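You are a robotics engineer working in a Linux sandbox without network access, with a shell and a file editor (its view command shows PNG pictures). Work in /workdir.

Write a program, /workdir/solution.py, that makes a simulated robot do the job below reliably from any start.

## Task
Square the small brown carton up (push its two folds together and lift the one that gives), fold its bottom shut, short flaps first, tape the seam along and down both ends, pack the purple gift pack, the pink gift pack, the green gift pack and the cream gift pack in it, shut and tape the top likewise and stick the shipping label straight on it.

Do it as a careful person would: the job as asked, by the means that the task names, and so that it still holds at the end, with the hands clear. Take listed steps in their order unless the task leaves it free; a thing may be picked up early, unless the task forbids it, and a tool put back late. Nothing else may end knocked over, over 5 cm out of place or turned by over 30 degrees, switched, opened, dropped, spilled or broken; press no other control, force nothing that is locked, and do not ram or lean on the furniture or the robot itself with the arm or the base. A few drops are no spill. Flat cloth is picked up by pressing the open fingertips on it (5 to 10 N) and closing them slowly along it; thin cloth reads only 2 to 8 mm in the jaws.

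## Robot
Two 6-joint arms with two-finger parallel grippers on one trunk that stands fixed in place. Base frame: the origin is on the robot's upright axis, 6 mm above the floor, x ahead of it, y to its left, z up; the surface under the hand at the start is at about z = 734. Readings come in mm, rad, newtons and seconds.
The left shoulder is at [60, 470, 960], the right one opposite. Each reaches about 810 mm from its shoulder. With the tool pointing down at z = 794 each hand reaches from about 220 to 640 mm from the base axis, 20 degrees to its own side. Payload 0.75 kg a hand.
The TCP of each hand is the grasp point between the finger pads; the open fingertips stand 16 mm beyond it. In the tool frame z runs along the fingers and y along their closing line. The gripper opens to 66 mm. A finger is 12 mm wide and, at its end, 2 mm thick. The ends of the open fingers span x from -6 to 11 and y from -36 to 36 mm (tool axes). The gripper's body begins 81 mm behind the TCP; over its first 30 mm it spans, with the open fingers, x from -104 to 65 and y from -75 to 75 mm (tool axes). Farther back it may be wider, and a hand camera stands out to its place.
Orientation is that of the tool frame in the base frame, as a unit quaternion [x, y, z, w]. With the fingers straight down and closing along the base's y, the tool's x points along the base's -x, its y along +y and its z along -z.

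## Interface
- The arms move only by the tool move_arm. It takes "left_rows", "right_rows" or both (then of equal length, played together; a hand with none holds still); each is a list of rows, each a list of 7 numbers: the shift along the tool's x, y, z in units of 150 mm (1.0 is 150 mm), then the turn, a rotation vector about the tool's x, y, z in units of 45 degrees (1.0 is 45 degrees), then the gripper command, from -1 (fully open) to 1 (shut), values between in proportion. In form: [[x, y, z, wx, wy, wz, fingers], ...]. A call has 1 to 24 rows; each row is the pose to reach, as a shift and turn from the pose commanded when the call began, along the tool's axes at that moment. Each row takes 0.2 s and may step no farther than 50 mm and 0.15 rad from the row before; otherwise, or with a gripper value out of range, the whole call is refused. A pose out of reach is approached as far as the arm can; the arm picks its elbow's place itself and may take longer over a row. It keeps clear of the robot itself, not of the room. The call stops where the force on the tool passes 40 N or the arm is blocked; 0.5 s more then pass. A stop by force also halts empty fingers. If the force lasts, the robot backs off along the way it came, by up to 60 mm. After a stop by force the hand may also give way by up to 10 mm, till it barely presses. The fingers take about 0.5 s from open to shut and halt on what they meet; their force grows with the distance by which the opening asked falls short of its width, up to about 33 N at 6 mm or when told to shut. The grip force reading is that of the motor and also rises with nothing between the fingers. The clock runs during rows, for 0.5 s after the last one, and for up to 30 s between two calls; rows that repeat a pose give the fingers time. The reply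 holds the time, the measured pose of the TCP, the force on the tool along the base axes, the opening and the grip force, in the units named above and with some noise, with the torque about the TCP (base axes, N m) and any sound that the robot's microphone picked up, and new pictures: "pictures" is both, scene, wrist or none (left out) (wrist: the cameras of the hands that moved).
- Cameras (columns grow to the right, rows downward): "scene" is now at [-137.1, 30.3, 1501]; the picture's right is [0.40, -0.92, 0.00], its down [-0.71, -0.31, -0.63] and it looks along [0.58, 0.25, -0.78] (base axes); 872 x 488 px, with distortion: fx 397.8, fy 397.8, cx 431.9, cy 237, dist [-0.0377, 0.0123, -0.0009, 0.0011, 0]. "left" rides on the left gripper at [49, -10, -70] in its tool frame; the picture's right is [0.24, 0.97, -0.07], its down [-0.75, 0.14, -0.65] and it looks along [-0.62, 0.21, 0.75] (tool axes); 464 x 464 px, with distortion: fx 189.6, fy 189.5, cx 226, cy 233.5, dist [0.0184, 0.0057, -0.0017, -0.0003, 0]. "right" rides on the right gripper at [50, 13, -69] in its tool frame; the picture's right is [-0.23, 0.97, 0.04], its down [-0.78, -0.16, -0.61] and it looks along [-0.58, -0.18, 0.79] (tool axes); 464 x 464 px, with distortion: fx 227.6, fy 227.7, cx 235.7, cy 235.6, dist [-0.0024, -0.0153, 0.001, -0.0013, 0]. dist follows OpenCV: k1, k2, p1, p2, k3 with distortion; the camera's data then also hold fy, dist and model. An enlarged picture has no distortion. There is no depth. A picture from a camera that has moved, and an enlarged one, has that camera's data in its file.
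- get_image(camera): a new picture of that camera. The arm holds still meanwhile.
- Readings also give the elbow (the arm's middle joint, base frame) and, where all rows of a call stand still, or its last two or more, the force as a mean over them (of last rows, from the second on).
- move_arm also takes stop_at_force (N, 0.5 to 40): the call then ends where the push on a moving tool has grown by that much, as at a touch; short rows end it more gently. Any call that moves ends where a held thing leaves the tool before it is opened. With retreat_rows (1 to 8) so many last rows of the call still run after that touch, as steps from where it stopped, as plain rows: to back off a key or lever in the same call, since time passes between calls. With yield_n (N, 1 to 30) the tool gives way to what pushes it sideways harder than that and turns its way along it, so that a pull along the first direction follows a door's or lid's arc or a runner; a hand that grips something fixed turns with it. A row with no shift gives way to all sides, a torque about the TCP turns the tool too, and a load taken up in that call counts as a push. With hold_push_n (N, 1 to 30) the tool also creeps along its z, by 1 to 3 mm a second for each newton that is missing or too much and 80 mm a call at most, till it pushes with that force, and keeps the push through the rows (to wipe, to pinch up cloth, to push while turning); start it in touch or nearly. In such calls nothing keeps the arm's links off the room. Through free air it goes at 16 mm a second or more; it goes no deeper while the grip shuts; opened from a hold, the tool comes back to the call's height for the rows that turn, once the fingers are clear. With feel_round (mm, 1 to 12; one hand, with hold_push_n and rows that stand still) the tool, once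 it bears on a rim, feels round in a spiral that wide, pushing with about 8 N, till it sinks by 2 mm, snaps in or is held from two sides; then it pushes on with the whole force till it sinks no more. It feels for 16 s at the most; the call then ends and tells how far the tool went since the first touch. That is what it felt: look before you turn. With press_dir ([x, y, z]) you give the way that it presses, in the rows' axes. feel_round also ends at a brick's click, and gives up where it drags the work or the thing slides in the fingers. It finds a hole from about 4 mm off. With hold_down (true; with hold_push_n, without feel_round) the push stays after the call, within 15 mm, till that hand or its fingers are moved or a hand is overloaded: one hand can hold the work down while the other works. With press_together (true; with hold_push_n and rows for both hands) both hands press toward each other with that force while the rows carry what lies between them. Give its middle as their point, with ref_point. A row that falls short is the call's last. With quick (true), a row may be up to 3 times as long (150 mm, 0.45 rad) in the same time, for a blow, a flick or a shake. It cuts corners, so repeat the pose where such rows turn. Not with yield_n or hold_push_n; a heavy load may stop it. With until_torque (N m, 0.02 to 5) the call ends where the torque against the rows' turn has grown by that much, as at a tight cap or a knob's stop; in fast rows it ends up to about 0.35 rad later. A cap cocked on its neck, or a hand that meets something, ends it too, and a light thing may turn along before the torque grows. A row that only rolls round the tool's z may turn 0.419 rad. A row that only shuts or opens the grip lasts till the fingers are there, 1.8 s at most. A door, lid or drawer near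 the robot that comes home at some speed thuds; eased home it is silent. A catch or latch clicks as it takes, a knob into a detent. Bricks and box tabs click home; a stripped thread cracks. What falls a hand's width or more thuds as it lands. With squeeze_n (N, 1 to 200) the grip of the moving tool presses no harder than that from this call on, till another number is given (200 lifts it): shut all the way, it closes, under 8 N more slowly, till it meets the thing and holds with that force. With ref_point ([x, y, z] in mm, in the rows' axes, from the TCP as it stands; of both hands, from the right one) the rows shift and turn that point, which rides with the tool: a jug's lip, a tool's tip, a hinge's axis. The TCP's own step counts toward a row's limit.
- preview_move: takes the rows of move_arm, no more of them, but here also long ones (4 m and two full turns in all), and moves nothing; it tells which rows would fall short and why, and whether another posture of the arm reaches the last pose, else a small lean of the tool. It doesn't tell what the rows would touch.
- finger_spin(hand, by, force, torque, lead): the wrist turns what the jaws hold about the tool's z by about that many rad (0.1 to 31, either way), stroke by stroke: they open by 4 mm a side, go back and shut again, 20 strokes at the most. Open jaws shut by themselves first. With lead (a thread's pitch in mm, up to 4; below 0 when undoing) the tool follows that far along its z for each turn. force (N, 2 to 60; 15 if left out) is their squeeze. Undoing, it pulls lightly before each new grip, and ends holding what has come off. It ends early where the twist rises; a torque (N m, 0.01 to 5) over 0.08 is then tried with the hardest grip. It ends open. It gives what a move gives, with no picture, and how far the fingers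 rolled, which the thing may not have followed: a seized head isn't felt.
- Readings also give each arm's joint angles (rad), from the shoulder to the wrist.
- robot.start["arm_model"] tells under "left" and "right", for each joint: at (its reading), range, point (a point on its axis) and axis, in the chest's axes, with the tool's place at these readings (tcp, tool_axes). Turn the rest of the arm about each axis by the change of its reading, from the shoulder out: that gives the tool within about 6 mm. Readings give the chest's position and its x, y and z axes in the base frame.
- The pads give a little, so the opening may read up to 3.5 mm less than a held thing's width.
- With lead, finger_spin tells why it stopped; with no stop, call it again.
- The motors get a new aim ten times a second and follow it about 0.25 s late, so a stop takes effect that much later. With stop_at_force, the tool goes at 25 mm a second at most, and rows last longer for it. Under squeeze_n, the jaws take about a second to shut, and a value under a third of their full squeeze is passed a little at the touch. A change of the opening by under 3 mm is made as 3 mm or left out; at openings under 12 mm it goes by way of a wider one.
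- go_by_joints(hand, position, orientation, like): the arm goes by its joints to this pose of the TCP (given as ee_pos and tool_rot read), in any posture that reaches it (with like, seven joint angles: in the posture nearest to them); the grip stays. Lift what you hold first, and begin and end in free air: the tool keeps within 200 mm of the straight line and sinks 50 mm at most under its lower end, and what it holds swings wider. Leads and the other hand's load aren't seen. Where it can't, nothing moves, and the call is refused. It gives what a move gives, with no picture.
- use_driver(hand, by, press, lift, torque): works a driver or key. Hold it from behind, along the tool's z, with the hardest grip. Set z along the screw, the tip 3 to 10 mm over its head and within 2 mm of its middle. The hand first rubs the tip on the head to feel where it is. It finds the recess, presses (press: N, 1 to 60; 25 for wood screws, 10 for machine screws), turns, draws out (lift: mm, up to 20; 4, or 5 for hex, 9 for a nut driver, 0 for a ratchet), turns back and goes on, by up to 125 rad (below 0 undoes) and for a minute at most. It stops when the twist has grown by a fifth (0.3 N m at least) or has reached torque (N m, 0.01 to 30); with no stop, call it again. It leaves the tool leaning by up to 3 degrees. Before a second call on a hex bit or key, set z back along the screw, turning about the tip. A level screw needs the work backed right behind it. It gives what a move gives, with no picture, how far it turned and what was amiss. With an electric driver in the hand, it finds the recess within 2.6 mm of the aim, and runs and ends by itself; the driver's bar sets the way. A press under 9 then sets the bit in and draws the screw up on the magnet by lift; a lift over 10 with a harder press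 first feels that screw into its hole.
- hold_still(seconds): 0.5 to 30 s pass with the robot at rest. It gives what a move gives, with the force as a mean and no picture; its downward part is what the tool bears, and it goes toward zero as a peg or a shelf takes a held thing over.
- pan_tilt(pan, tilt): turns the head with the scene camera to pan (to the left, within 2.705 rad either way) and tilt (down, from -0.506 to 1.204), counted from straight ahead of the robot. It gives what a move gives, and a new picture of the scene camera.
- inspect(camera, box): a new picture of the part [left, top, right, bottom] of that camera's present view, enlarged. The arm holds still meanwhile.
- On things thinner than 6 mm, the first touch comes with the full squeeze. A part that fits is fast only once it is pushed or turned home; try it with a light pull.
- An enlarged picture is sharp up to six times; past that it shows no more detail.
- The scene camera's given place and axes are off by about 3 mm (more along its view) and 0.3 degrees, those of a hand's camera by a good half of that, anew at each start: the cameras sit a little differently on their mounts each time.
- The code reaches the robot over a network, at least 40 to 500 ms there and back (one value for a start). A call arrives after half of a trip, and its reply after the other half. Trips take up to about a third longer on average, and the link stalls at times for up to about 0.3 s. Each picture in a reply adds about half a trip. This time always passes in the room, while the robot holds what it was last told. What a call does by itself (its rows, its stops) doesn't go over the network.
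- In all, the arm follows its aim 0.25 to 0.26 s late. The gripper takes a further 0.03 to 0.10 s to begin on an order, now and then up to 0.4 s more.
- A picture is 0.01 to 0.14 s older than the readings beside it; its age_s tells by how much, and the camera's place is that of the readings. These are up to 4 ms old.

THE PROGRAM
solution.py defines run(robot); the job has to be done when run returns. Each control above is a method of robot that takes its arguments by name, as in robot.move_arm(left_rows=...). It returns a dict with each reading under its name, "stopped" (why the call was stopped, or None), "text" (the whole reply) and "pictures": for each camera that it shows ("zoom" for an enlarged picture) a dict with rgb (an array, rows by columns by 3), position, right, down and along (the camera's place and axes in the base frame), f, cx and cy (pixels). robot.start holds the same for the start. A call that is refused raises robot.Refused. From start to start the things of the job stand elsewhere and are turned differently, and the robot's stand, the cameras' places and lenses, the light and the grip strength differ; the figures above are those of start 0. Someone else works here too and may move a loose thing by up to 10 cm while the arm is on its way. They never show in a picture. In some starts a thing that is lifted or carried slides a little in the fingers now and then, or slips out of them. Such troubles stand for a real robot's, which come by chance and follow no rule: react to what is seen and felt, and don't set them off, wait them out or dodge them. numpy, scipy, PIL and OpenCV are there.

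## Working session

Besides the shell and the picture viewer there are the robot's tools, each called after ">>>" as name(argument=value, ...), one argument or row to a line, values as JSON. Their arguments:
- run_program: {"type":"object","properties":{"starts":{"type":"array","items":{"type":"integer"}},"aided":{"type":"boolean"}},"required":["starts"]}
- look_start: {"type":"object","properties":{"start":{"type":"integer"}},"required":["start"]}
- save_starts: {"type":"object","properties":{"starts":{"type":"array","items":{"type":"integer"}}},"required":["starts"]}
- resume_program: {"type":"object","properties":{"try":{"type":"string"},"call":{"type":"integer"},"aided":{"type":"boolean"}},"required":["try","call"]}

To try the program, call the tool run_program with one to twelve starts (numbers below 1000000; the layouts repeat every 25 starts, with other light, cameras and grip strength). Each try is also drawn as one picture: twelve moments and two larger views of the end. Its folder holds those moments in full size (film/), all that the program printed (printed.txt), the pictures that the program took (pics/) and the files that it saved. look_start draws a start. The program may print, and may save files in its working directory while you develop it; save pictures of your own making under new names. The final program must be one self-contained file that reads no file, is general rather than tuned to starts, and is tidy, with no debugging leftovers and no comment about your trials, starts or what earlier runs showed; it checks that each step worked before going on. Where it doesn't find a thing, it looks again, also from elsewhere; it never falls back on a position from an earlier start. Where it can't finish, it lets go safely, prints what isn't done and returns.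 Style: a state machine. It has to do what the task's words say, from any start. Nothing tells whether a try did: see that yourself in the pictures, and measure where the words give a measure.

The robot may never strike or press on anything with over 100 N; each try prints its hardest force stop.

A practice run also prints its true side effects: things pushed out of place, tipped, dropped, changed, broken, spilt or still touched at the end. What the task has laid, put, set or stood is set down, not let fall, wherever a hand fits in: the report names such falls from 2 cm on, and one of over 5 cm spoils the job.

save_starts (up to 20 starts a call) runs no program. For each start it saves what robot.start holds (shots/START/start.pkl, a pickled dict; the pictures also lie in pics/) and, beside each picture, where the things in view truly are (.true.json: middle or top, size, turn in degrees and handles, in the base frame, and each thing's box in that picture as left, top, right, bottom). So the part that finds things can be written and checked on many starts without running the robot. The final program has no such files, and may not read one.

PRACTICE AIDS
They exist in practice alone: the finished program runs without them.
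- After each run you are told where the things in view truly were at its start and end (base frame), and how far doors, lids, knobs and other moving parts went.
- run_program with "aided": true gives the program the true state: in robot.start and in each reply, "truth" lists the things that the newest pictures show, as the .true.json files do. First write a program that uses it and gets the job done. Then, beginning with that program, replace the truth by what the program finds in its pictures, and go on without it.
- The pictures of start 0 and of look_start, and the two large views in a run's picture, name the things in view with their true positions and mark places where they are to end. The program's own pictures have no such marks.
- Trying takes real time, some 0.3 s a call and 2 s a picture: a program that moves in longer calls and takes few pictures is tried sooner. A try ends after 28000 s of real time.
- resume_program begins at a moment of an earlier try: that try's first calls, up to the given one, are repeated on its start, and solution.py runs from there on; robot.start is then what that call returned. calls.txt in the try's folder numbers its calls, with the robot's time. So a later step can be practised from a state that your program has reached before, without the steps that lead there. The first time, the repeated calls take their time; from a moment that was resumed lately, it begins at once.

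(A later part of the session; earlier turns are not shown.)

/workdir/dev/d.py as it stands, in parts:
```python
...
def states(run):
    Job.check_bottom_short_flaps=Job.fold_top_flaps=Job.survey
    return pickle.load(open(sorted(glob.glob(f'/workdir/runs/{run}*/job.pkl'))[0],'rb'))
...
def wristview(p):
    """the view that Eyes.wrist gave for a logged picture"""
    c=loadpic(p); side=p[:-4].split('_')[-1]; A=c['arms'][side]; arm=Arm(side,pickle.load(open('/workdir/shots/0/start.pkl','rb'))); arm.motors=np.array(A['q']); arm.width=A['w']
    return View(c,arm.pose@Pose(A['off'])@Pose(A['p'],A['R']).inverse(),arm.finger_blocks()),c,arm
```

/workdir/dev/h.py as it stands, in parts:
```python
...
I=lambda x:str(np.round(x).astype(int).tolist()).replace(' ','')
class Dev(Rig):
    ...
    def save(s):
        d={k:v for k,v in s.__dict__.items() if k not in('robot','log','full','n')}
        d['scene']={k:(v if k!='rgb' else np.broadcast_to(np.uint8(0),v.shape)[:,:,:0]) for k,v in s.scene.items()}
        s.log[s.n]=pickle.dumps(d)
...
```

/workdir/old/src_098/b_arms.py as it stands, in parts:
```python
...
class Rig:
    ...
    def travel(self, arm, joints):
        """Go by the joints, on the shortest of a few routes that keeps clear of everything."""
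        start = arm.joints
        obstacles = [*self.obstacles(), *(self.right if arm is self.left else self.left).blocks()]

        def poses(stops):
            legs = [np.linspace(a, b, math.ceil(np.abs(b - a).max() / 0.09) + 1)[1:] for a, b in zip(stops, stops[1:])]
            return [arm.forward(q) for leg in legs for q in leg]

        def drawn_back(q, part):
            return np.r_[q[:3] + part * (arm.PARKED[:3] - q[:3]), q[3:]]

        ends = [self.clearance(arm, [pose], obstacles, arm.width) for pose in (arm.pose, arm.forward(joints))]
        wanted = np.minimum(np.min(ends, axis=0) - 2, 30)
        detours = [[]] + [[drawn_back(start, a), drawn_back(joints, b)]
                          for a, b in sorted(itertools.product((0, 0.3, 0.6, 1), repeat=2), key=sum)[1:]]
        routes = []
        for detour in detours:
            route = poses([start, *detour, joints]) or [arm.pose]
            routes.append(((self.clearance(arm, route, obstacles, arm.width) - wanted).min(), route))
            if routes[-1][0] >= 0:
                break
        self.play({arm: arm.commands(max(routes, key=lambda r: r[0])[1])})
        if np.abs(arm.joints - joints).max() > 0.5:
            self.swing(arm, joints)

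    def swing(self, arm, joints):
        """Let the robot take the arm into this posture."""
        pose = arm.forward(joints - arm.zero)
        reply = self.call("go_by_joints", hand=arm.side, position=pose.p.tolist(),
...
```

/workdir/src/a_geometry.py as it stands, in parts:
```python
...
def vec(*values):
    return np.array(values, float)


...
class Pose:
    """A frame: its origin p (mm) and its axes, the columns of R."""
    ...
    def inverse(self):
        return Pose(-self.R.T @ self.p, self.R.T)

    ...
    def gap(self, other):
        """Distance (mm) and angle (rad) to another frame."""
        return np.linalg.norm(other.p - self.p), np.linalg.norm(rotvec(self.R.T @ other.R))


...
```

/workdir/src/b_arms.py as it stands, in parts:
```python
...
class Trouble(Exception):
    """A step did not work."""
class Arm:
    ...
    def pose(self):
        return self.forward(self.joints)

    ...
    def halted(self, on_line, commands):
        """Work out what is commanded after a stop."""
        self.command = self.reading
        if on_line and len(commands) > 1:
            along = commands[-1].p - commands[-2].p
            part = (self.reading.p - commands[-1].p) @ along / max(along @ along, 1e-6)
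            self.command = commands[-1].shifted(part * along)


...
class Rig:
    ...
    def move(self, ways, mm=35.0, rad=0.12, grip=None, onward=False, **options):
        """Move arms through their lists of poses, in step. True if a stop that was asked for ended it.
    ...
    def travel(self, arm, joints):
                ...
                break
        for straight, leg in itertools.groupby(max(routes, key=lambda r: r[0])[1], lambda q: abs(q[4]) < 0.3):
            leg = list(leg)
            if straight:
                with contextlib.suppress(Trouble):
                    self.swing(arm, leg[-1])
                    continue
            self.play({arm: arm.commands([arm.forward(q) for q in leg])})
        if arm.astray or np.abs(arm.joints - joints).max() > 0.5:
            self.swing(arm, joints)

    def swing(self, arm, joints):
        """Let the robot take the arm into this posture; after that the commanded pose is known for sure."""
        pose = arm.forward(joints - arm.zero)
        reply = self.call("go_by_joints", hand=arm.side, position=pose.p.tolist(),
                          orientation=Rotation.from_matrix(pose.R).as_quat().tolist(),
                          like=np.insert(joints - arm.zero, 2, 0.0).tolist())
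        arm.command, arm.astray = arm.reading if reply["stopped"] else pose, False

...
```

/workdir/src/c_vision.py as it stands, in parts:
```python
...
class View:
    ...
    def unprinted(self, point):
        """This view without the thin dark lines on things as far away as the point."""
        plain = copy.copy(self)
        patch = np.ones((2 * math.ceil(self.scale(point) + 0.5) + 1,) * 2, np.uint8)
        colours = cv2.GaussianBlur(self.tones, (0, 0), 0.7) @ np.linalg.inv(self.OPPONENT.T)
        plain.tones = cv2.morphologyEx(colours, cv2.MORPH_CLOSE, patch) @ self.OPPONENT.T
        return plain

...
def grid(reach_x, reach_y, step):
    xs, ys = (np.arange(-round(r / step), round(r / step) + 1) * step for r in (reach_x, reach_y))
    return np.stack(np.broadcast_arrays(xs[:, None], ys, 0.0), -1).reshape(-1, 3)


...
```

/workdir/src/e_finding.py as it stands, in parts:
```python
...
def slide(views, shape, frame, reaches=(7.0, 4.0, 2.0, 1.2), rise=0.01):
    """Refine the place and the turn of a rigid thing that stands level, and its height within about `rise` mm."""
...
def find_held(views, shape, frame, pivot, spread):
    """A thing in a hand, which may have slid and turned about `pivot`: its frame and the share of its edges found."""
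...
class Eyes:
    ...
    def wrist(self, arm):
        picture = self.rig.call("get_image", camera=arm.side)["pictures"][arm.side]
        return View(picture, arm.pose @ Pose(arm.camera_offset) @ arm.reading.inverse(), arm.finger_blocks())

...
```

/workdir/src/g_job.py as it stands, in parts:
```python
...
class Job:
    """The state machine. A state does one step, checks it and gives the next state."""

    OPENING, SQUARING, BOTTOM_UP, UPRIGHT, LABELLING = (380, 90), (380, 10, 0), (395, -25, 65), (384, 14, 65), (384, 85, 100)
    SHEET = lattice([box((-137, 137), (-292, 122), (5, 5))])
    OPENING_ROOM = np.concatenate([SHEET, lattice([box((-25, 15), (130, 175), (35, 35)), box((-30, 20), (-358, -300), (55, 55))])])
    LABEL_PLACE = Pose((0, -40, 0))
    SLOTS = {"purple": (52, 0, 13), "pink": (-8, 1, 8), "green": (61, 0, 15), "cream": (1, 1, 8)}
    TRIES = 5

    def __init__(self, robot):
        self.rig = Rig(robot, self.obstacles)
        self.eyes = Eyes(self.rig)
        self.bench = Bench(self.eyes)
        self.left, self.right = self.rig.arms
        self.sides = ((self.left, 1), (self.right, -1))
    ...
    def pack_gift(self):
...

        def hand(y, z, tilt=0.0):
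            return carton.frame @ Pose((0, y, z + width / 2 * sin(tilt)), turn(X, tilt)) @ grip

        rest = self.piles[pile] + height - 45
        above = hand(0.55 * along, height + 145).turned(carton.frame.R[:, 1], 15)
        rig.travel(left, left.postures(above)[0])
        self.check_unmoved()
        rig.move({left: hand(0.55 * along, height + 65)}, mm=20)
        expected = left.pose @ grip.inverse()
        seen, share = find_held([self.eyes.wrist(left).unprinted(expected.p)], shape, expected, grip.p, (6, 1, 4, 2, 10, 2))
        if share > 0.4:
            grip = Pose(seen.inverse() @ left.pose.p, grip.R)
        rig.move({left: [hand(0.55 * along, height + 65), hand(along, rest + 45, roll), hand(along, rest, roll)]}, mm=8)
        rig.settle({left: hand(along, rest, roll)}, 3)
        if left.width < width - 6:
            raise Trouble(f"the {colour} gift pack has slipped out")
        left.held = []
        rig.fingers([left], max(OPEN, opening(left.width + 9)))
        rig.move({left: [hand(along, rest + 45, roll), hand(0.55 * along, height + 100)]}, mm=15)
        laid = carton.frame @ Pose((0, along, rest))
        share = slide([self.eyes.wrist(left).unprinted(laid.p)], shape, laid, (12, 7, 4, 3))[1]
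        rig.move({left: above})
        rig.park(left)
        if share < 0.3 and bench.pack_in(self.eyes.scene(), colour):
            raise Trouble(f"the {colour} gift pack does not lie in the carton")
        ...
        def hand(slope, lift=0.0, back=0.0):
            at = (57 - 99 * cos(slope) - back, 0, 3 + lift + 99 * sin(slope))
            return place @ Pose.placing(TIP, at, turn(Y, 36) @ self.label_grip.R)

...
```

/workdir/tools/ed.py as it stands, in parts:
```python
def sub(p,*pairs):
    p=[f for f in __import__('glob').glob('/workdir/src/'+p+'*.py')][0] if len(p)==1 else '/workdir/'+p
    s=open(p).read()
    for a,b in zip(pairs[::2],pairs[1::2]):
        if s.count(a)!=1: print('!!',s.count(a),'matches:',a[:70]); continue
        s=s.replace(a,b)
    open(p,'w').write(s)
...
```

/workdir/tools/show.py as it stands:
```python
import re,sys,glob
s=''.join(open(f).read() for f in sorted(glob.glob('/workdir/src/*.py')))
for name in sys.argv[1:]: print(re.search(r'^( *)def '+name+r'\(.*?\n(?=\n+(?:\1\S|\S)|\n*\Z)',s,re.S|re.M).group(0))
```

```bash
cd /workdir && grep -E "^@[0-9]+ (pack_gift|clear_packs)" runs/1[123]*_start*/out.txt | grep -E "S0\.([0-6][0-9]|7[0-5])/" | sed -E 's/#[0-9]+C[^#]*//g' | cut -c1-200; echo; grep -hE "^@[0-9]+ pack_gift" runs/1[23]*_start*/out.txt | grep -oE "H0\.[0-9]+" | sort | uniq -c | tr '\n' ' '; echo; grep -hE "^@[0-9]+ pack_gift" runs/1[23]*_start*/out.txt | grep -oE "S0\.[0-9]+$" | sort | uniq -c | tr '\n' ' '; grep -n "still_there" src/*.py; cat src/c_vision.py
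```

```text
runs/126_start14/out.txt:@381 pack_gift F6 2s #383p0.30 #389S0.18/0.66
runs/127_start14/out.txt:@340 pack_gift F38 2s #342p0.10 #343p0.40 #344TUMBLED0.69[433,434,784][145,36,50] #347S0.71/0.74[-12,1,0]
runs/127_start14/out.txt:@353 pack_gift F22 2s #355p0.09 #355p0.39 #356TUMBLED0.71[450,441,772][145,36,50] #360S0.71/0.71[0,-6,0]
runs/129_start39/out.txt:@44 clear_packs F15 6s #45f0.58 #46S0.69 #47p0.36 #49p0.50 #51p0.54 #53p0.48 #55g0.78 #56S0.83 #57l0.69 #58S0.68 #59p0.36 #63S0.64/0.64[-9,-1,0] #73p0.39
runs/133_start53/out.txt:@303 pack_gift F14 2s #305p0.33 #309S0.46/0.52[-11,0,0] #317H0.72[-9,-1,-3][1,1,-1] #322S0.80
runs/133_start54/out.txt:@43 clear_packs F8 5s #44f0.39 #45S0.69 #46p0.49 #48p0.43 #50p0.41 #52p0.29 #54g0.78 #55S0.88 #56l0.53 #57S0.84 #58p0.40 #62S0.28/0.67
runs/133_start55/out.txt:@282 pack_gift F10 2s #284p0.48 #288S0.65/0.65[-8,-1,0] #295H0.80[-7,0,-2][0,0,0] #301S0.81
runs/133_start55/out.txt:@340 pack_gift F11 2s #342p0.43 #346S0.63/0.63[-12,1,0] #353H0.80[-10,-1,-4][2,0,0] #359S0.66
runs/133_start55/out.txt:@361 pack_gift F14 3s #363p0.35 #368S0.52/0.52[10,6,0] #376H0.81[-9,-1,-8][2,0,-1] #382S0.81
runs/133_start57/out.txt:@307 pack_gift F12 2s #309p0.40 #313S0.54/0.59[-1,17,0] #321H0.48[6,0,0][0,24,0] #327S0.42
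runs/133_start58/out.txt:@278 pack_gift F6 1s #280p0.36 #284S0.55/0.84
runs/133_start59/out.txt:@280 pack_gift F10 2s #282p0.32 #286S0.45/0.46[-8,3,0] #293H0.73[-6,-2,-4][1,1,0] #299S0.87
runs/133_start59/out.txt:@323 pack_gift F6 1s #325p0.45 #329S0.29/0.31
runs/133_start59/out.txt:@333 pack_gift F10 3s #335p0.40 #337p0.46 #341S0.46/0.46[-9,4,0] #348H0.76[-12,-2,-4][1,1,0] #354S0.87
runs/133_start60/out.txt:@307 pack_gift F19 3s #309p0.25 #313S0.49/0.53[-3,-5,0] #318p0.31 #321S0.85/0.85[-8,-3,0] #329H0.80[-9,-2,3][2,1,-1] #335S0.85

      1 H0.45       2 H0.48       1 H0.49       1 H0.51       1 H0.53       1 H0.55       1 H0.56       1 H0.58       1 H0.60       1 H0.64       1 H0.66       3 H0.68       1 H0.69       1 H0.70       4 H0.71       2 H0.72       6 H0.73       2 H0.74       7 H0.75       2 H0.76       3 H0.77      10 H0.78      18 H0.79      25 H0.80      31 H0.81       3 H0.82       3 H0.83 
      1 S0.20       1 S0.28       2 S0.35       1 S0.42       1 S0.48       1 S0.52       1 S0.53       1 S0.54       2 S0.56       1 S0.59       1 S0.65       3 S0.66       1 S0.69       1 S0.71       1 S0.72       4 S0.73       4 S0.75       1 S0.76       9 S0.77      22 S0.78       1 S0.79      29 S0.80      22 S0.81       4 S0.82       6 S0.83       5 S0.84       8 S0.85       1 S0.86       3 S0.87       2 S0.88 src/f_bench.py:126:    def still_there(self, arm, shape, frame, rise=0.01):
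src/g_job.py:537:        gun = bench.still_there(right, Gun.SHAPE, bench.gun)
src/g_job.py:760:        hand = bench.still_there(left, pack.shape, pack.top) @ pack.top.inverse() @ way[1]
src/g_job.py:777:        top = bench.still_there(left, pack.shape, pack.top, rise=0.01 + abs(pack.top.p[2] - height - bench.table) / 3)
src/g_job.py:857:        poses = way(bench.still_there(right, [*Label.EDGE, Label.FEEDER], bench.label, rise=3), slope, grip)

# ---------------------------------------------------------------- pictures

class View:
    """A picture and the camera that took it. `screens` are cuboids that may hide things from it."""

    OPPONENT = np.array([[0.33, 0.34, 0.33], [1.5, -1.5, 0.0], [0.5, 0.5, -1.0]], np.float32)

    def __init__(self, picture, correction=Pose(), screens=()):
        axes = np.column_stack([picture["right"], picture["down"], picture["along"]])
        self.frame = correction @ Pose(picture["position"], axes)
        self.focal = vec(picture["f"], picture.get("fy", picture["f"]))
        self.centre = vec(picture["cx"], picture["cy"])
        self.dist = np.array(picture.get("dist", np.zeros(5)), float)
        self.tones = np.log(picture["rgb"].astype(np.float32) + 12) @ self.OPPONENT.T
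        self.size = vec(*self.tones.shape[1::-1])
        self.screens = moved(self.frame.inverse(), screens)

    def behind(self, blocks):
        """This view with more screens."""
        screened = copy.copy(self)
        screened.screens = [*self.screens, *moved(self.frame.inverse(), blocks)]
        return screened

    def unprinted(self, point):
        """This view without the thin dark lines on things as far away as the point."""
        plain = copy.copy(self)
        patch = np.ones((2 * math.ceil(self.scale(point) + 0.5) + 1,) * 2, np.uint8)
        colours = cv2.GaussianBlur(self.tones, (0, 0), 0.7) @ np.linalg.inv(self.OPPONENT.T)
        plain.tones = cv2.morphologyEx(colours, cv2.MORPH_CLOSE, patch) @ self.OPPONENT.T
        return plain

    def pixels(self, points):
        seen = (points - self.frame.p) @ self.frame.R
        x, y = (np.clip(seen[..., k] / np.maximum(seen[..., 2], 1.0), -1.6, 1.6) for k in (0, 1))
        k1, k2, p1, p2, k3 = self.dist
        r = x * x + y * y
        gain = 1 + r * (k1 + r * (k2 + r * k3))
        bent = [x * gain + 2 * p1 * x * y + p2 * (r + 2 * x * x), y * gain + 2 * p2 * x * y + p1 * (r + 2 * y * y)]
        return np.stack(bent, -1) * self.focal + self.centre

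    def holds(self, pixels):
        return np.all((pixels > 4) & (pixels < self.size - 5), axis=-1)

    def scale(self, points):
        """Pixels to a millimetre at these points."""
        return self.focal[0] / np.maximum((points - self.frame.p) @ self.frame.R[:, 2], 1.0)

    def at(self, pixels, image=None):
        image = self.tones if image is None else image
        flat = pixels.reshape(-1, 2).astype(np.float32)
        padded = np.resize(flat, (len(flat) // 1024 + 1, 1024, 2))
        values = cv2.remap(image, padded, None, cv2.INTER_LINEAR, borderMode=cv2.BORDER_REPLICATE)
        return values.reshape(-1, *image.shape[2:])[:len(flat)].reshape(pixels.shape[:-1] + image.shape[2:])

    def sees(self, points, blocks=()):
        """Which points lie in the picture with nothing in front of them."""
        free = self.holds(self.pixels(points))
        for solid in [*blocks, *moved(self.frame, self.screens)]:
            halves = np.linalg.norm(solid[:, :3], axis=0)
            if halves.min() > 0:
                back, bound = solid[:, :3] / halves ** 2, 1 - 0.4 / halves
                start, ray = (points - solid[:, 3]) @ back, (self.frame.p - points) @ back + 1e-9
                ends = np.stack([(-bound - start) / ray, (bound - start) / ray])
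                free &= np.maximum(ends.min(0).max(-1), 0) > np.minimum(ends.max(0).min(-1), 1)
        return free

    def hidden(self):
        """An image that is 1 where a screen stands."""
        image = np.zeros(self.tones.shape[:2], np.float32)
        for solid in moved(self.frame, self.screens):
            corners = CORNERS @ solid.T
            if ((corners - self.frame.p) @ self.frame.R[:, 2]).min() > 0:
                cv2.fillConvexPoly(image, cv2.convexHull(self.pixels(corners).astype(np.int32)), 1.0)
        return image

    def strips(self, segments, count):
        """Pixels along each segment, and the step of one millimetre across it."""
        ends = self.pixels(segments)
        run = ends[..., 1, :] - ends[..., 0, :] + 1e-6
        parts = (np.arange(count)[:, None] + 0.5) / count
        across = unit(run)[..., ::-1] * (1, -1) * self.scale(segments.mean(-2))[..., None]
        return ends[..., :1, :] + parts * run[..., None, :], across

    def contrast(self, segments, blurred, width):
        """From 0 to 1: how plainly the picture has an edge along each segment."""
        along, across = self.strips(segments, 3)
        side = width * across[..., None, :]
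        step = np.linalg.norm((self.at(along + side, blurred) - self.at(along - side, blurred)).mean(-2), axis=-1)
        return step / (step + 0.12) * self.holds(along[..., 1, :])

    def edges(self, segments, reach):
        """For each segment the edge within `reach` mm: its pixel, the way across it and its strength."""
        along, across = self.strips(segments, 16)
        offsets = np.linspace(-1, 1, 41) * (reach + 2 / np.linalg.norm(across, axis=-1, keepdims=True))
        profile = self.at(along[:, None] + offsets[:, :, None, None] * across[:, None, None]).mean(2)
        slope = np.linalg.norm(ndimage.gaussian_filter1d(profile, 2.0, axis=1, order=1, mode="nearest"), axis=-1)
        best = (slope * np.exp(-np.linspace(-1, 1, 41) ** 2)).argmax(1)
        rows = np.arange(len(best))
        for _ in range(4):
            near = np.clip(best[:, None] + (-1, 0, 1), 0, 40)
            best = near[rows, slope[rows[:, None], near].argmax(1)]
        step = 7 * slope[rows, best]
        return along.mean(1) + offsets[rows, best, None] * across, across, step ** 2 / (step ** 2 + 0.05 ** 2)


class Outline:
    """The pieces of some cuboids' edges that a view shows."""

    def __init__(self, view, blocks, piece=24.0):
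        owners, ends = [], []
        for index, solid in enumerate(blocks):
            halves = np.linalg.norm(solid[:, :3], axis=0)
            corners = ((-1, -1), (-1, 1), (1, -1), (1, 1)) if halves.min() > 0 else ((0, 0),)
            for axis in np.flatnonzero(halves > 3):
                cuts = np.linspace(-1, 1, max(1, round(2 * halves[axis] / piece)) + 1)
                pieces = [[(a, *corner), (b, *corner)] for a, b in zip(cuts, cuts[1:]) for corner in corners]
                ends.append(np.roll(pieces, axis, -1))
                owners += [index] * len(pieces)
        self.owners, self.ends = np.array(owners), np.insert(np.concatenate(ends), 3, 1.0, axis=-1)
        segments = self.of(blocks)
        seen = view.sees(segments.mean(1), blocks)
        sight = unit(segments.mean(1) - view.frame.p)
        seen &= np.abs((unit(segments[:, 1] - segments[:, 0]) * sight).sum(1)) < 0.95
        self.owners, self.ends = self.owners[seen], self.ends[seen]

    def of(self, blocks):
        return np.einsum("kij,kej->kei", np.asarray(blocks)[self.owners], self.ends)


def grid(reach_x, reach_y, step):
    xs, ys = (np.arange(-round(r / step), round(r / step) + 1) * step for r in (reach_x, reach_y))
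    return np.stack(np.broadcast_arrays(xs[:, None], ys, 0.0), -1).reshape(-1, 3)


def search(view, shape, places, yaws, step, paint=()):
    """Where among the places, and how turned, a shape best matches a picture: the score and the frame.

    The score is that of its edges, times that of `paint`: pairs of the shape's points and an image of
    how well each pixel would suit them. What is hidden counts little."""
    middle = places.mean(0)
    blurred = cv2.GaussianBlur(view.tones, (0, 0), max(0.6, 0.35 * step * view.scale(middle)))
    shown = 1 - cv2.dilate(view.hidden(), None, iterations=round(step * view.scale(middle)))
    bare = copy.copy(view)
    bare.screens = []

    def mean(values, points):
        seen = view.at(view.pixels(points), shown)
        return (values * seen).mean(1) / (0.2 + 0.8 * seen.mean(1))

    best = []
    for yaw in yaws:
        frame, shifts, scores = level(*middle, yaw), places - middle, np.ones(len(places))
        for points, image in paint:
            spots = frame @ points + shifts[:, None]
            scores *= mean(view.at(view.pixels(spots), image), spots)
        shifts, scores = (values[scores >= 0.4 * scores.max()] for values in (shifts, scores))
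        segments = Outline(bare, moved(frame, shape), 40.0).of(moved(frame, shape)) + shifts[:, None, None]
        scores *= mean(view.contrast(segments, blurred, 0.7 * step), segments.mean(-2)) / (1 + 4 / segments.shape[1])
        best.append((scores.max(), frame.shifted(shifts[scores.argmax()])))
    return max(best, key=lambda found: found[0])


def fit(views, build, guess, spread, reaches=(7.0, 4.0, 2.0, 1.2), head_start=0.0):
    """Adjust the numbers that `build` turns into cuboids till their edges lie on those of the pictures.

    Gives the numbers and the share of the edges that were found."""
    guess, spread = np.array(guess, float), np.array(spread, float)
    numbers = guess + head_start
    for reach in reaches:
        blocks = build(numbers)
        outlines = [(view, Outline(view, blocks)) for view in views]
        found = [(view, line, *view.edges(line.of(blocks), reach)) for view, line in outlines if len(line.owners)]
        if not found:
            return numbers, 0.0
        weights = np.concatenate([f[4] for f in found])

        def misses(trial):
            built = np.asarray(build(trial))
            return np.concatenate([((view.pixels(line.of(built)).mean(1) - spot) * across).sum(1) / (across ** 2).sum(1)
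                                   for view, line, spot, across, _ in found])

        miss = misses(numbers)
        slopes = np.column_stack([(misses(numbers + nudge) - miss) / 0.01 for nudge in np.diag(0.01 * spread)])
        change = np.zeros(len(numbers))
        for _ in range(12):
            trust = weights / ((0.35 * reach) ** 2 + (miss + slopes @ change) ** 2)
            change = np.linalg.solve(slopes.T * trust @ slopes + np.eye(len(change)),
                                     (guess - numbers) / spread - slopes.T @ (trust * miss))
        numbers = numbers + change * spread
    return numbers, (weights * (np.abs(misses(numbers)) < reach)).sum() / (len(weights) + 3)
```

```bash
cd /workdir && cat src/f_bench.py; python3 tools/show.py pack_mask find_pack find_tumbled_pack measure_pack move_aside lay_back 2>/dev/null; grep -n "^def \|^class \|^[A-Z_]* =" src/d_things.py src/e_finding.py
```

```text
class Bench:
    """What is known of the bench and the things on it. The see_ methods bring it up to date."""

    USUAL_HEIGHT = 738.0
    SIDE_WALL = box((-400, 1000), (600, 700), (600, 1700))

    def __init__(self, eyes):
        self.eyes = eyes
        self.table, self.gape = self.USUAL_HEIGHT, 2.0
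        self.white = self.base = self.carton = self.gun = self.label = None
        self.packs, self.pack_size = {}, Pack.SIZE

    def pack_blocks(self, but=None):
        return [solid for colour, pack in self.packs.items() if colour != but for solid in pack.blocks()]

    def neighbours(self, pack=None):
        """Cuboids for all that stands round the carton, or round the pack of that colour."""
        blocks = [Rig.PLATFORM, self.SIDE_WALL, *self.pack_blocks(but=pack), *(self.carton.blocks() if pack else [])]
        if self.gun:
            blocks += moved(self.gun, Gun.BULK)
        if self.label:
            back_row = box((self.label.p[0] + 130, 1200), (-900, 900), (600, self.table + 330))
            blocks += [*moved(self.label, Label.FEEDER), back_row]
        return blocks

    def obstacles(self):
        top = box((100, 1000), (-900, 900), (600, self.table))
        return [top, *self.neighbours(), *(self.carton.blocks() if self.carton else [])]

    def roomiest(self, liked, frames, points, pack=None, ample=12):
        """Of the frames, the one nearest to `liked` that keeps these points of it clear of the neighbours."""
        neighbours = self.neighbours(pack)

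        def merit(frame):
            room = distances(frame @ points, neighbours).min()
            return min(ample, room) - vec(*frame.gap(liked)) @ (0.1, 20)

        return max(frames, key=merit)

    def see_all(self, measure_table=False):
        self.see_flat_carton(measure_table)
        self.pack_size = np.median([self.see_pack(colour).size for colour in Pack.TONES], axis=0)
        self.see_gun()
        self.see_label()

    def see_flat_carton(self, measure_table=False):
        def finder(view):
            places = grid(180, 240, 10) + (420, 90, self.table)
            for _ in range(4):
                base = find_flat_carton(view, self.white, places)[1]
                base, share = slide([self.eyes.close(moved(base, shape), 25)], shape, base, (10, 7, 4, 2, 1.2), 10 if measure_table else 0.1)
                if share > 0.43:
                    return base
                places = places[np.linalg.norm(places - base.p, axis=1) > 40]
            return None

        shape = Carton.lying(Pose(), self.gape).blocks()
        self.base = self.eyes.seek("flat carton", finder)
        self.carton, self.table = Carton.lying(self.base, self.gape), self.base.p[2]

    def see_lying_carton(self):
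        for reach in (50, 130):
            view = self.eyes.close(Carton.lying(self.base, 25).blocks(), reach)
            base, corner, share = find_lying_carton([view], self.base, reach)
            if share > 0.4:
                self.base, self.gape, self.carton = base, corner, Carton.lying(base, corner)
                return
        self.see_flat_carton()

    def see_carton(self, guess=None, loose=(), reach=24):
        guess = guess or self.carton
        carton, share = find_carton([self.eyes.close(guess.blocks(), reach)], guess, reach, loose)
        if share < 0.5:
            farther = find_carton([self.eyes.close(guess.blocks(), 120)], guess, 120, loose)
            carton, share = max((carton, share), farther, key=lambda found: found[1])
        if share < 0.4:
            raise Trouble("the carton does not look as it should")
        self.carton = carton
        return carton

    def see_one_of(self, *guesses):
        """Find the carton, which may be in any of these shapes; each comes with the flaps that may stand otherwise."""
        for reach in (24, 120):
            view = self.eyes.close([solid for guess, _ in guesses for solid in guess.blocks()], reach)
            carton, share = max((find_carton([view], guess, reach, loose) for guess, loose in guesses), key=lambda found: found[1])
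            if share > 0.5:
                break
        return self.see_carton(carton)

    def pack_in(self, view, colour):
        """The pack as it lies on the bench, or None. Most likely it lies flat, print up; if it looks too long, it lies higher."""
        places = grid(290, 420, 6) + (490, 230, self.table + self.pack_size[2])
        found = [(None, 0.4)]
        for printed, refine in ((True, measure_pack), (False, find_tumbled_pack)):
            score, top = find_pack(view.behind(self.carton.blocks()), self.white + Pack.TONES[colour], self.pack_size, places, printed)
            if score > 0.03:
                pack = Pack(top, self.pack_size)
                pack, share = refine(self.eyes.close(pack.blocks()).behind(self.carton.blocks()).unprinted(top.p), pack, self.table)
                if self.pack_size is Pack.SIZE or pack.size[0] < 1.03 * self.pack_size[0]:
                    found.append((pack, share))
            if found[-1][1] > 0.6:
                break
        return max(found, key=lambda f: f[1])[0]

    def see_pack(self, colour):
        self.packs[colour] = self.eyes.seek(f"{colour} gift pack", lambda view: self.pack_in(view, colour))
        return self.packs[colour]

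    def see_gun(self):
        def finder(view):
            score, gun = find_gun(view, grid(250, 300, 6) + (480, -330, self.table + Gun.HEIGHT))
            gun, share = slide([self.eyes.close(moved(gun, Gun.BULK))], Gun.SHAPE, gun, (12, 7, 4, 2, 1.2))
            return gun if score > 0.15 and share > 0.45 else None

        self.gun = self.eyes.seek("tape gun", finder)

    def see_label(self):
        def finder(view):
            score, label = find_label(view, grid(200, 300, 7) + (630, -200, self.table + Label.HEIGHT))
            label, share = slide([self.eyes.close(moved(label, Label.EDGE))], Label.EDGE, label)
            return label if score > 0.3 and share > 0.5 else None

        self.label = self.eyes.seek("shipping label", finder)

    def still_there(self, arm, shape, frame, rise=0.01):
        """Where the hand's own camera sees a thing that should lie at `frame`."""
        view = self.eyes.wrist(arm).unprinted(frame.p)
        tries = [(*slide([view], shape, frame @ Pose(by), (14, 10, 7, 4, 2, 2), rise), 0.14 * by.any()) for by in grid(40, 20, 20)]
        found, share, _ = max(tries, key=lambda t: t[1] - t[2])
        if share < 0.4 or found.gap(frame)[0] > 25:
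            raise Trouble("a thing is no longer where it was")
        return found

src/d_things.py:5:class Carton:
src/d_things.py:86:class Pack:
src/d_things.py:104:class Gun:
src/d_things.py:117:class Label:
src/e_finding.py:4:def ramp(values, low, high):
src/e_finding.py:8:def likely(view, places, image, share=0.4):
src/e_finding.py:14:def slide(views, shape, frame, reaches=(7.0, 4.0, 2.0, 1.2), rise=0.01):
src/e_finding.py:23:def white_tone(view, table):
src/e_finding.py:29:def likeness(view, tone, spread):
src/e_finding.py:34:def dark_lines(view, places):
src/e_finding.py:41:def find_flat_carton(view, white, places):
src/e_finding.py:50:def find_pack(view, tone, size, places, printed):
src/e_finding.py:57:def measure_pack(view, pack, table):
src/e_finding.py:70:def find_tumbled_pack(view, pack, table):
src/e_finding.py:91:def find_gun(view, places):
src/e_finding.py:96:def find_label(view, places):
src/e_finding.py:104:def label_stands_out(view, label):
src/e_finding.py:110:def find_stuck_label(view, place):
src/e_finding.py:118:def find_lying_carton(views, base, reach):
src/e_finding.py:132:def find_carton(views, guess, reach, loose):
src/e_finding.py:156:def find_flap(view, carton, index):
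src/e_finding.py:169:def find_held(views, shape, frame, pivot, spread):
src/e_finding.py:184:def find_band(view, gun):
src/e_finding.py:192:def find_tape(view, face, places):
src/e_finding.py:200:def camera_offset(arm, views):
src/e_finding.py:206:def wrist_error(arm, motors, view, blocks):
src/e_finding.py:219:def calibrate(sightings, blocks):
src/e_finding.py:243:class Eyes:
```

```bash
cd /workdir && sed -n 1,90p src/e_finding.py; sed -n 84,104p src/d_things.py; sed -n 243,284p src/e_finding.py; sed -n '/def move_aside/,/def opening_place/p;/def lay_back/,/def clear_feeder/p' src/g_job.py
```

```text
# ---------------------------------------------------------------- finding things

def ramp(values, low, high):
    return np.clip((values - low) / (high - low), 0, 1).astype(np.float32)


def likely(view, places, image, share=0.4):
    """Those places round which the image is strong."""
    strength = view.at(view.pixels(places), cv2.GaussianBlur(image, (0, 0), 12 * view.scale(places.mean(0))))
    return places[strength >= share * strength.max()]


def slide(views, shape, frame, reaches=(7.0, 4.0, 2.0, 1.2), rise=0.01):
    """Refine the place and the turn of a rigid thing that stands level, and its height within about `rise` mm."""
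    def placed(numbers):
        return frame.turned(Z, numbers[3]).shifted(numbers[:3])

    numbers, share = fit(views, lambda n: moved(placed(n), shape), (0, 0, 0, 0), (15, 15, rise, 10), reaches)
    return placed(numbers), share


def white_tone(view, table):
    """The tone of white paper, from the brightest things at the back of the bench."""
    tones = view.at(view.pixels(grid(250, 400, 8) + (720, 50, table)), cv2.GaussianBlur(view.tones, (0, 0), 1.0))
    return np.median(tones[tones[:, 0] >= np.percentile(tones[:, 0], 92)], axis=0)


def likeness(view, tone, spread):
    apart = (cv2.GaussianBlur(view.tones, (0, 0), 1.2) - tone) / spread
    return np.exp(-0.5 * (apart ** 2).sum(-1)).astype(np.float32)


def dark_lines(view, places):
    """An image that is strong near thin dark lines, such as slots and print."""
    patch = np.ones((2 * round(6 * view.scale(places.mean(0))) + 1,) * 2, np.uint8)
    lines = cv2.morphologyEx(cv2.GaussianBlur(view.tones[..., 0], (0, 0), 0.6), cv2.MORPH_BLACKHAT, patch)
    return 0.15 + ramp(cv2.dilate(lines, patch), 0.08, 0.3)


def find_flat_carton(view, white, places):
    brown = likeness(view, white + (-0.5, 0.25, 0.33), (0.3, 0.15, 0.14))
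    slots = np.array([(x, -50, 8) for x in (-125, -100, -75, 75, 100, 125)])
    paint = [(grid(120, 180, 30) - 85 * Y, brown), (slots, dark_lines(view, places))]
    shape = Carton.lying(Pose(), 2).blocks()
    _, base = search(view, shape, places, range(-48, 49, 4), 12, paint)
    return search(view, shape, grid(10, 10, 5) + base.p, base.yaw + np.arange(-4, 4.1), 5, paint)


def find_pack(view, tone, size, places, printed):
    suits = likeness(view, tone, (0.2, 0.12, 0.08))
    around = np.array([*[(x, y, 0) for x in (-40, 0, 40) for y in (-45, 45)], (-90, 0, 0), (90, 0, 0)])
    paint = [(grid(56, 16, 16), suits), (around, 1 - suits), *[(grid(36, 4, 6), dark_lines(view, places))] * printed]
    return search(view, Pack(Pose(), size).shape, likely(view, places, suits, 0.2), range(-90, 90, 9), 6, paint)


def measure_pack(view, pack, table):
    """The true place and size of a pack that lies flat on the table, and the share of its edges found."""
    def build(numbers):
        return Pack(level(*numbers[:2], table + numbers[5], numbers[2]), numbers[3:])

    def refined(along, longer):
        guess = (*(pack.top @ (along * X))[:2], pack.top.yaw, *(pack.size + longer * X))
        return fit([view], lambda n: replace(build(n), size=n[3:] - 2 * Z).blocks(), guess, (15, 15, 10, 5, 2, 2), (10, 7, 4, 2, 1.2))

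    numbers, share = max((refined(*start) for start in itertools.product((-7, 0, 7), repeat=2)), key=lambda found: found[1])
    return build(numbers), share


def find_tumbled_pack(view, pack, table):
    """A pack that may lie on its side, or partly or wholly on another, and the share of its edges found."""
    sight = (view.frame.p - pack.top.p) / (view.frame.p - pack.top.p)[2]

    def refined(size, raised, aside, roll):
        top = pack.top.shifted(sight * (table + size[2] + raised - pack.top.p[2])) @ Pose(aside * Y, turn(X, roll))

        def build(numbers):
            return Pack(top @ Pose(numbers[:3], from_rotvec(np.radians(numbers[3:]))), size)

        free = 1.0 if raised else 0.05
        numbers, share = fit([view], lambda n: build(n).blocks(), np.zeros(6),
                             (15, 15, 8 * free, 10 * free, 8 * free, 10), (12, 9, 7, 4, 2, 1.2))
        sunk = max(0.0, table - 3 - lattice(build(numbers).blocks())[:, 2].min())
        return build(numbers), share - 0.08 * free - 0.03 * sunk

    poses = [(0, 0), (35, 0), *itertools.product((17,), (-20, 0, 20))]
    return max((refined(size, raised, aside, roll) for size in (pack.size, pack.size[[0, 2, 1]])
                for raised, roll in poses for aside in (-12, 0, 12)), key=lambda found: found[1])



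@dataclass(frozen=True, eq=False)
class Pack:
    """A gift pack as it lies. `top` is the frame amid its upper face, x along it. The tones are counted from white."""

    top: Pose
    size: np.ndarray

    SIZE = vec(141, 48, 35)
    TONES = {"purple": (-0.42, 0.25, -0.34), "pink": (-0.32, 0.5, -0.03),
             "green": (-0.47, -0.49, 0.02), "cream": (-0.17, 0.08, 0.18)}

    @property
    def shape(self):
        return [block(Pose(-Z * self.size[2] / 2), self.size)]

    def blocks(self):
        return moved(self.top, self.shape)


class Gun:
class Eyes:
    """The cameras' pictures as views in the frame that the arms work in."""

    AHEAD, ASIDE = (0.0, 0.87), ((0.35, 0.8), (-0.35, 0.8))

    def __init__(self, rig):
        self.rig = rig
        self.shift = np.zeros(3)
        self.wide = None

    def view(self, picture):
        platform = moved(Pose(self.shift), Rig.PLATFORM)
        return View(picture, Pose(self.shift), [*platform, *self.rig.left.blocks(), *self.rig.right.blocks()])

    def scene(self, head=None):
        reply = self.rig.call("pan_tilt", pan=head[0], tilt=head[1]) if head else self.rig.call("get_image", camera="scene")
        self.wide = self.view(reply["pictures"]["scene"])
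        return self.wide

    def close(self, blocks, margin=40.0):
        """An enlarged view of some cuboids."""
        corners = np.concatenate([CORNERS @ solid.T for solid in blocks])
        pixels, margin = self.wide.pixels(corners), margin * self.wide.scale(corners.mean(0))
        low = np.clip(pixels.min(0) - margin, 0, self.wide.size - 40)
        high = np.clip(pixels.max(0) + margin, low + 30, self.wide.size - 1)
        return self.view(self.rig.call("inspect", camera="scene", box=[int(v) for v in (*low, *high)])["pictures"]["zoom"])

    def wrist(self, arm):
        picture = self.rig.call("get_image", camera=arm.side)["pictures"][arm.side]
        return View(picture, arm.pose @ Pose(arm.camera_offset) @ arm.reading.inverse(), arm.finger_blocks())

    def seek(self, name, finder):
        """What the finder finds in the scene; where it finds nothing, the head turns to look again."""
        found = finder(self.scene())
        for head in self.ASIDE:
            if found is None:
                found = finder(self.scene(head))
                self.scene(self.AHEAD)
        if found is None:
            raise Trouble(f"the {name} is not to be seen")
        return found

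    def move_aside(self, colour):
        bench = self.bench
        self.take_pack(colour)
        pack = bench.packs[colour]
        way = [pack.top.inverse() @ pose for pose in self.way_back]
        room = np.concatenate([lattice(pack.shape), way[-1] @ self.left.points(66)])
        liked = level(400, 440, bench.table + pack.size[2], pack.top.yaw + wrapped(90 - pack.top.yaw, 180))
        there = bench.roomiest(liked, [liked.shifted(by) for by in grid(150, 70, 10)], room, colour, ample=25)
        self.way_back = [there @ pose for pose in way]
        bench.packs[colour] = replace(pack, top=there)
        self.let_go()
        if bench.see_pack(colour).top.gap(there)[0] > 30:
            raise Trouble(f"the {colour} gift pack did not get out of the way")

    def opening_place(self, allowed=lambda frame: True):
    def lay_back(self, arm):
        if arm.pose.gap(self.bench.carton.frame)[0] < 140:
            self.rig.move({arm: arm.pose.shifted(Z * (self.bench.table + 220 - arm.pose.p[2]))}, mm=15)
        self.rig.move({arm: self.rig.begin(arm, self.way_back)}, mm=8)

    # ------------------------------------------------------------ labelling

    def clear_feeder(self):
```

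```bash
cd /workdir && python3 - <<'E'
import sys; sys.path.insert(0,'dev')
from d import *
L=[('133_start53',309),('133_start55',288),('133_start55',346),('133_start55',368),('133_start59',286),('133_start59',329),('133_start59',341),('133_start60',313),('129_start39',63),('133_start58',284)]
ims=[np.array(Image.open(f'runs/{r}/my/{n:03d}_left.png').convert('RGB')) for r,n in L]
Image.fromarray(np.vstack([np.hstack(ims[:5]),np.hstack(ims[5:])])).resize((1740,696)).save('v/a.png')
E
```

```text
(no output)
```

View /workdir/v/a.png

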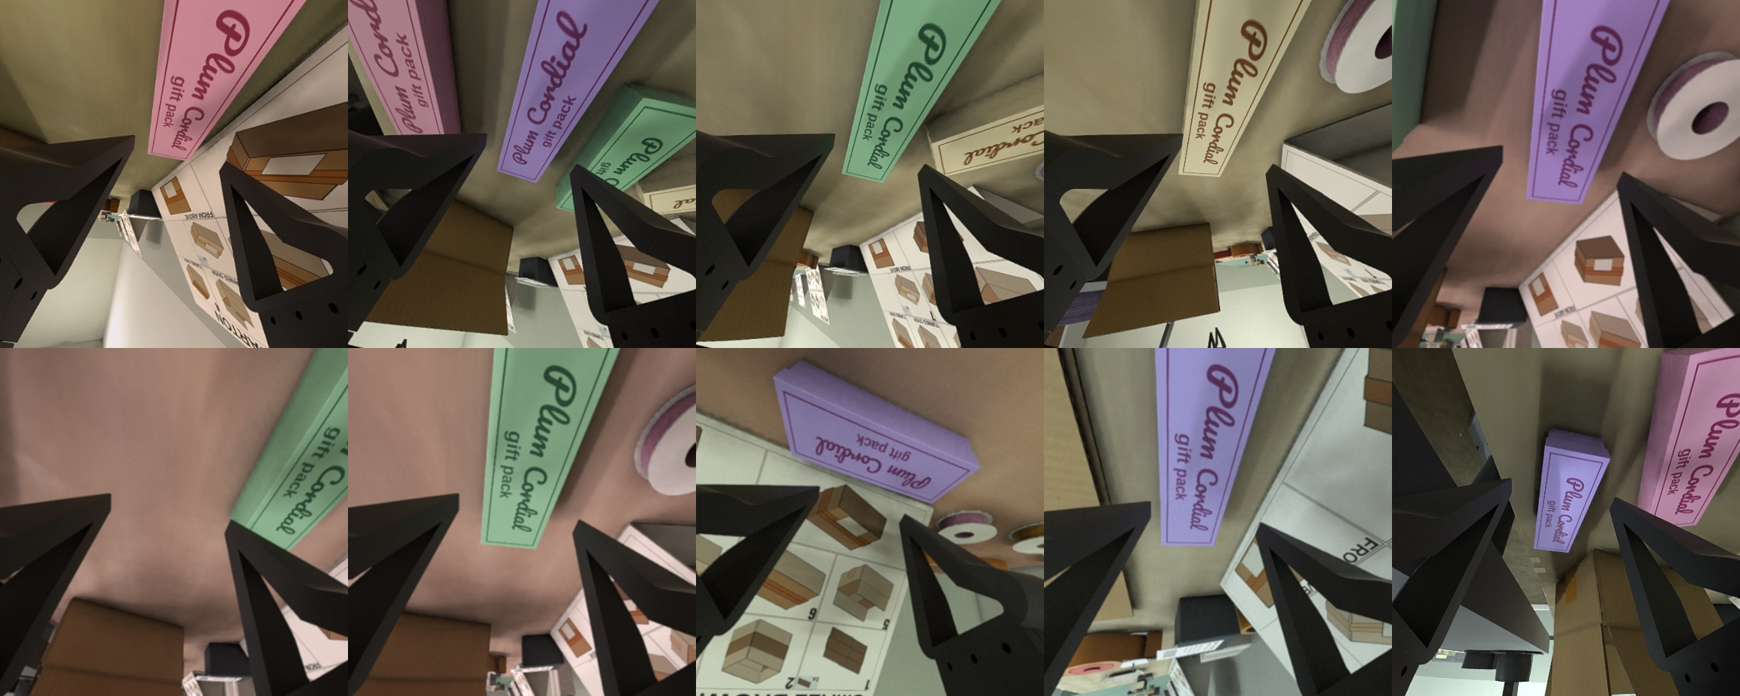

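```bash
cd /workdir && grep -E "^@[0-9]+ pack_gift" runs/1[123]*_start*/out.txt | grep -E "H0\.[0-6]" | sed -E 's/#[0-9]+C[^#]*//g' | cut -c1-200; cat tools/ed.py
```

```text
runs/116_start26/out.txt:@355 pack_gift F10 1s #357p0.44 #361S0.79[7,-4,0] #368H0.68[-12,0,1][0,-3,0][-4,-15,-2] #374S0.83[1,-3,2]
runs/116_start26/out.txt:@376 pack_gift F11 2s #378p0.55 #382S0.82[5,-5,1] #389H0.69[-12,0,0][0,-2,0][-3,-15,-2] #395S0.73[0,-4,5]
runs/116_start26/out.txt:@417 pack_gift F23 2s #419p0.41 #423S0.83[6,-8,1] #431H0.44[-12,-1,-5][0,-12,-1][0,-14,6] #436S0.76[-2,-9,6]
runs/116_start27/out.txt:@300 pack_gift F11 1s #302p0.26 #306S0.86[3,1,-1] #313H0.59[-13,-2,2][-1,0,0][-1,-8,-4] #318S0.81[4,4,-1]
runs/116_start27/out.txt:@362 pack_gift F13 1s #364p0.52 #369S0.85[5,0,-2] #376H0.58[-10,0,1][-1,-2,0][-1,-7,-3] #382S0.74[1,-2,4]
runs/121_start32/out.txt:@299 pack_gift F14 2s #301p0.42 #305S0.84 #312H0.66[-7,-2,3][0,0,-1] #318S0.83
runs/121_start32/out.txt:@321 pack_gift F11 2s #323p0.53 #327S0.84 #334H0.51[-16,-1,2][-1,-4,3] #338S0.65
runs/121_start32/out.txt:@340 pack_gift F15 2s #342p0.36 #346S0.78 #353H0.68[-12,0,0][-1,-1,0] #359S0.73
runs/121_start35/out.txt:@297 pack_gift F12 1s #299p0.49 #304S0.79 #311H0.64[-8,-2,2][0,-1,0] #317S0.80
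runs/121_start50/out.txt:@322 pack_gift F12 1s #324p0.29 #328S0.76 #335H0.68[-10,-2,5][2,-2,0] #341S0.78
runs/123_start12/out.txt:@321 pack_gift F14 1s #323p0.50 #327S0.83 #334H0.68[-8,-2,3][0,1,0] #340S0.78
runs/123_start15/out.txt:@304 pack_gift F11 1s #306p0.50 #310S0.81 #317H0.48[-12,-1,0][0,-2,0] #322S0.83
runs/123_start15/out.txt:@324 pack_gift F14 1s #326p0.43 #330S0.79 #337H0.56[-10,-1,0][0,-2,0] #343S0.83
runs/123_start15/out.txt:@346 pack_gift F16 1s #348p0.41 #352S0.81 #359H0.60[-15,-2,2][-1,-1,1] #363S0.75
runs/123_start16/out.txt:@300 pack_gift F13 2s #302p0.49 #306S0.85 #314H0.69[-7,-2,3][1,1,0] #320S0.81
runs/123_start17/out.txt:@373 pack_gift F14 2s #375p0.26 #379S0.79 #386H0.58[-13,0,0][-1,-2,-1] #392S0.80
runs/129_start48/out.txt:@320 pack_gift F10 1s #322p0.40 #326S0.80/0.80[-2,-3,0] #333H0.53[-12,0,1][0,-2,-1] #337S0.78
runs/133_start54/out.txt:@384 pack_gift F12 2s #386p0.32 #388p0.35 #392S0.78/0.78[3,2,0] #399H0.45[9,0,-6][2,-21,-2] #405S0.81
runs/133_start54/out.txt:@407 pack_gift F13 2s #409p0.30 #413S0.77/0.77[5,-1,0] #420H0.49[9,0,-4][1,-17,0] #426S0.75
runs/133_start57/out.txt:@307 pack_gift F12 2s #309p0.40 #313S0.54/0.59[-1,17,0] #321H0.48[6,0,0][0,24,0] #327S0.42
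runs/133_start58/out.txt:@334 pack_gift F10 2s #336p0.41 #340S0.83/0.83[-1,2,0] #347H0.55[-15,-2,4][-1,-2,1] #351S0.82
def sub(p,*pairs):
    p=[f for f in __import__('glob').glob('/workdir/src/'+p+'*.py')][0] if len(p)==1 else '/workdir/'+p
    s=open(p).read()
    for a,b in zip(pairs[::2],pairs[1::2]):
        if s.count(a)!=1: print('!!',s.count(a),'matches:',a[:70]); continue
        s=s.replace(a,b)
    open(p,'w').write(s)
def fn(p,name,new):
    """replace a whole def"""
    import re
    p=[f for f in __import__('glob').glob('/workdir/src/'+p+'*.py')][0]; s=open(p).read()
    m=re.search(r'^( *)def '+name+r'\(.*?\n(?=\n+(?:\1\S|\S)|\n*\Z)',s,re.S|re.M)
    s=s[:m.start()]+(new.strip('\n')+'\n' if new else '')+s[m.end()+(0 if new else 1):]; open(p,'w').write(s)
```

```bash
cd /workdir && cp -r src old/src_133 && cd tools && python3 - <<'E'
from ed import *
sub('f','for by in grid(40, 20, 20)]','for by in grid(100, 20, 20)]')
sub('b','''        if arm.astray or np.abs(arm.joints - joints).max() > 0.5:
            self.swing(arm, joints)
''','''        if np.abs(arm.joints - joints).max() > 0.5:
            self.swing(arm, joints)
        elif arm.astray:
            with contextlib.suppress(Trouble):
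                self.swing(arm, joints)
''','''        """Work out what is commanded after a stop."""
        self.command = self.reading
''','''        """Work out what is commanded after a stop; but for a stop on a row's line, that is only roughly known."""
        self.command = self.reading
        self.astray |= not on_line
''')
sub('g','"purple": (52, 0, 13), "pink": (-8, 1, 8), "green": (61, 0, 15), "cream": (1, 1, 8)','"purple": (51, 0, 14), "pink": (-9, 1, 8), "green": (59, 0, 17), "cream": (-1, 1, 8)',
'''        rig.move({left: hand(0.55 * along, height + 65)}, mm=20)
        expected = left.pose @ grip.inverse()
        seen, share = find_held([self.eyes.wrist(left).unprinted(expected.p)], shape, expected, grip.p, (6, 1, 4, 2, 10, 2))
        if share > 0.4:
            grip = Pose(seen.inverse() @ left.pose.p, grip.R)
        rig.move({left: [hand(0.55 * along, height + 65), hand(along, rest + 45, roll), hand(along, rest, roll)]}, mm=8)
''','''        expected = left.pose @ grip.inverse()
        seen, share = find_held([self.eyes.wrist(left).unprinted(expected.p)], shape, expected, grip.p, (9, 1, 4, 2, 10, 2))
        if vec(*seen.gap(expected)) @ (1, 100) > 40:
            raise Trouble(f"the {colour} gift pack sits askew in the fingers")
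        if share > 0.4:
            grip = Pose(seen.inverse() @ left.pose.p, grip.R)
        rig.move({left: hand(0.55 * along, height + 65, roll / 2)}, mm=20)
        rig.move({left: [hand(along, rest + 45, roll), hand(along, rest, roll)]}, mm=8)
''')
E
cd ..; grep -n "def gap" -A5 src/a_geometry.py; python3 - <<'E'
import sys; sys.path.insert(0,'dev')
from d import *
import time
log=states('133_start57'); job=pickle.loads(log[329]); j0=pickle.loads(log[307])
pk=j0.bench.packs['purple']; print(I(pk.top.p),pk.top.yaw,pk.size)
view,c,arm=wristview('runs/133_start57/my/313_left.png'); view=view.unprinted(pk.top.p)
t=time.time()
tries = [(*slide([view], pk.shape, pk.top @ Pose(by), (14, 10, 7, 4, 2, 2), .01), 0.14 * by.any()) for by in grid(100, 20, 20)]
print(time.time()-t)
for f,s,p in sorted(tries,key=lambda t:-t[1]+t[2])[:5]: print(I((pk.top.inverse()@f).p),s,p)
E
```

```text
104:    def gap(self, other):
105-        """Distance (mm) and angle (rad) to another frame."""
106-        return np.linalg.norm(other.p - self.p), np.linalg.norm(rotvec(self.R.T @ other.R))
107-
108-
109-def level(x, y, z, yaw=0.0):
[249,387,775] -73.72199297345179 [142.8  49.3  35.8]
0.3394937515258789
[81,15,0] 0.88121706 0.14
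[81,15,0] 0.88117766 0.14
[101,14,0] 0.7324204 0.14
[101,14,0] 0.73200196 0.14
[64,15,0] 0.70282865 0.14
```

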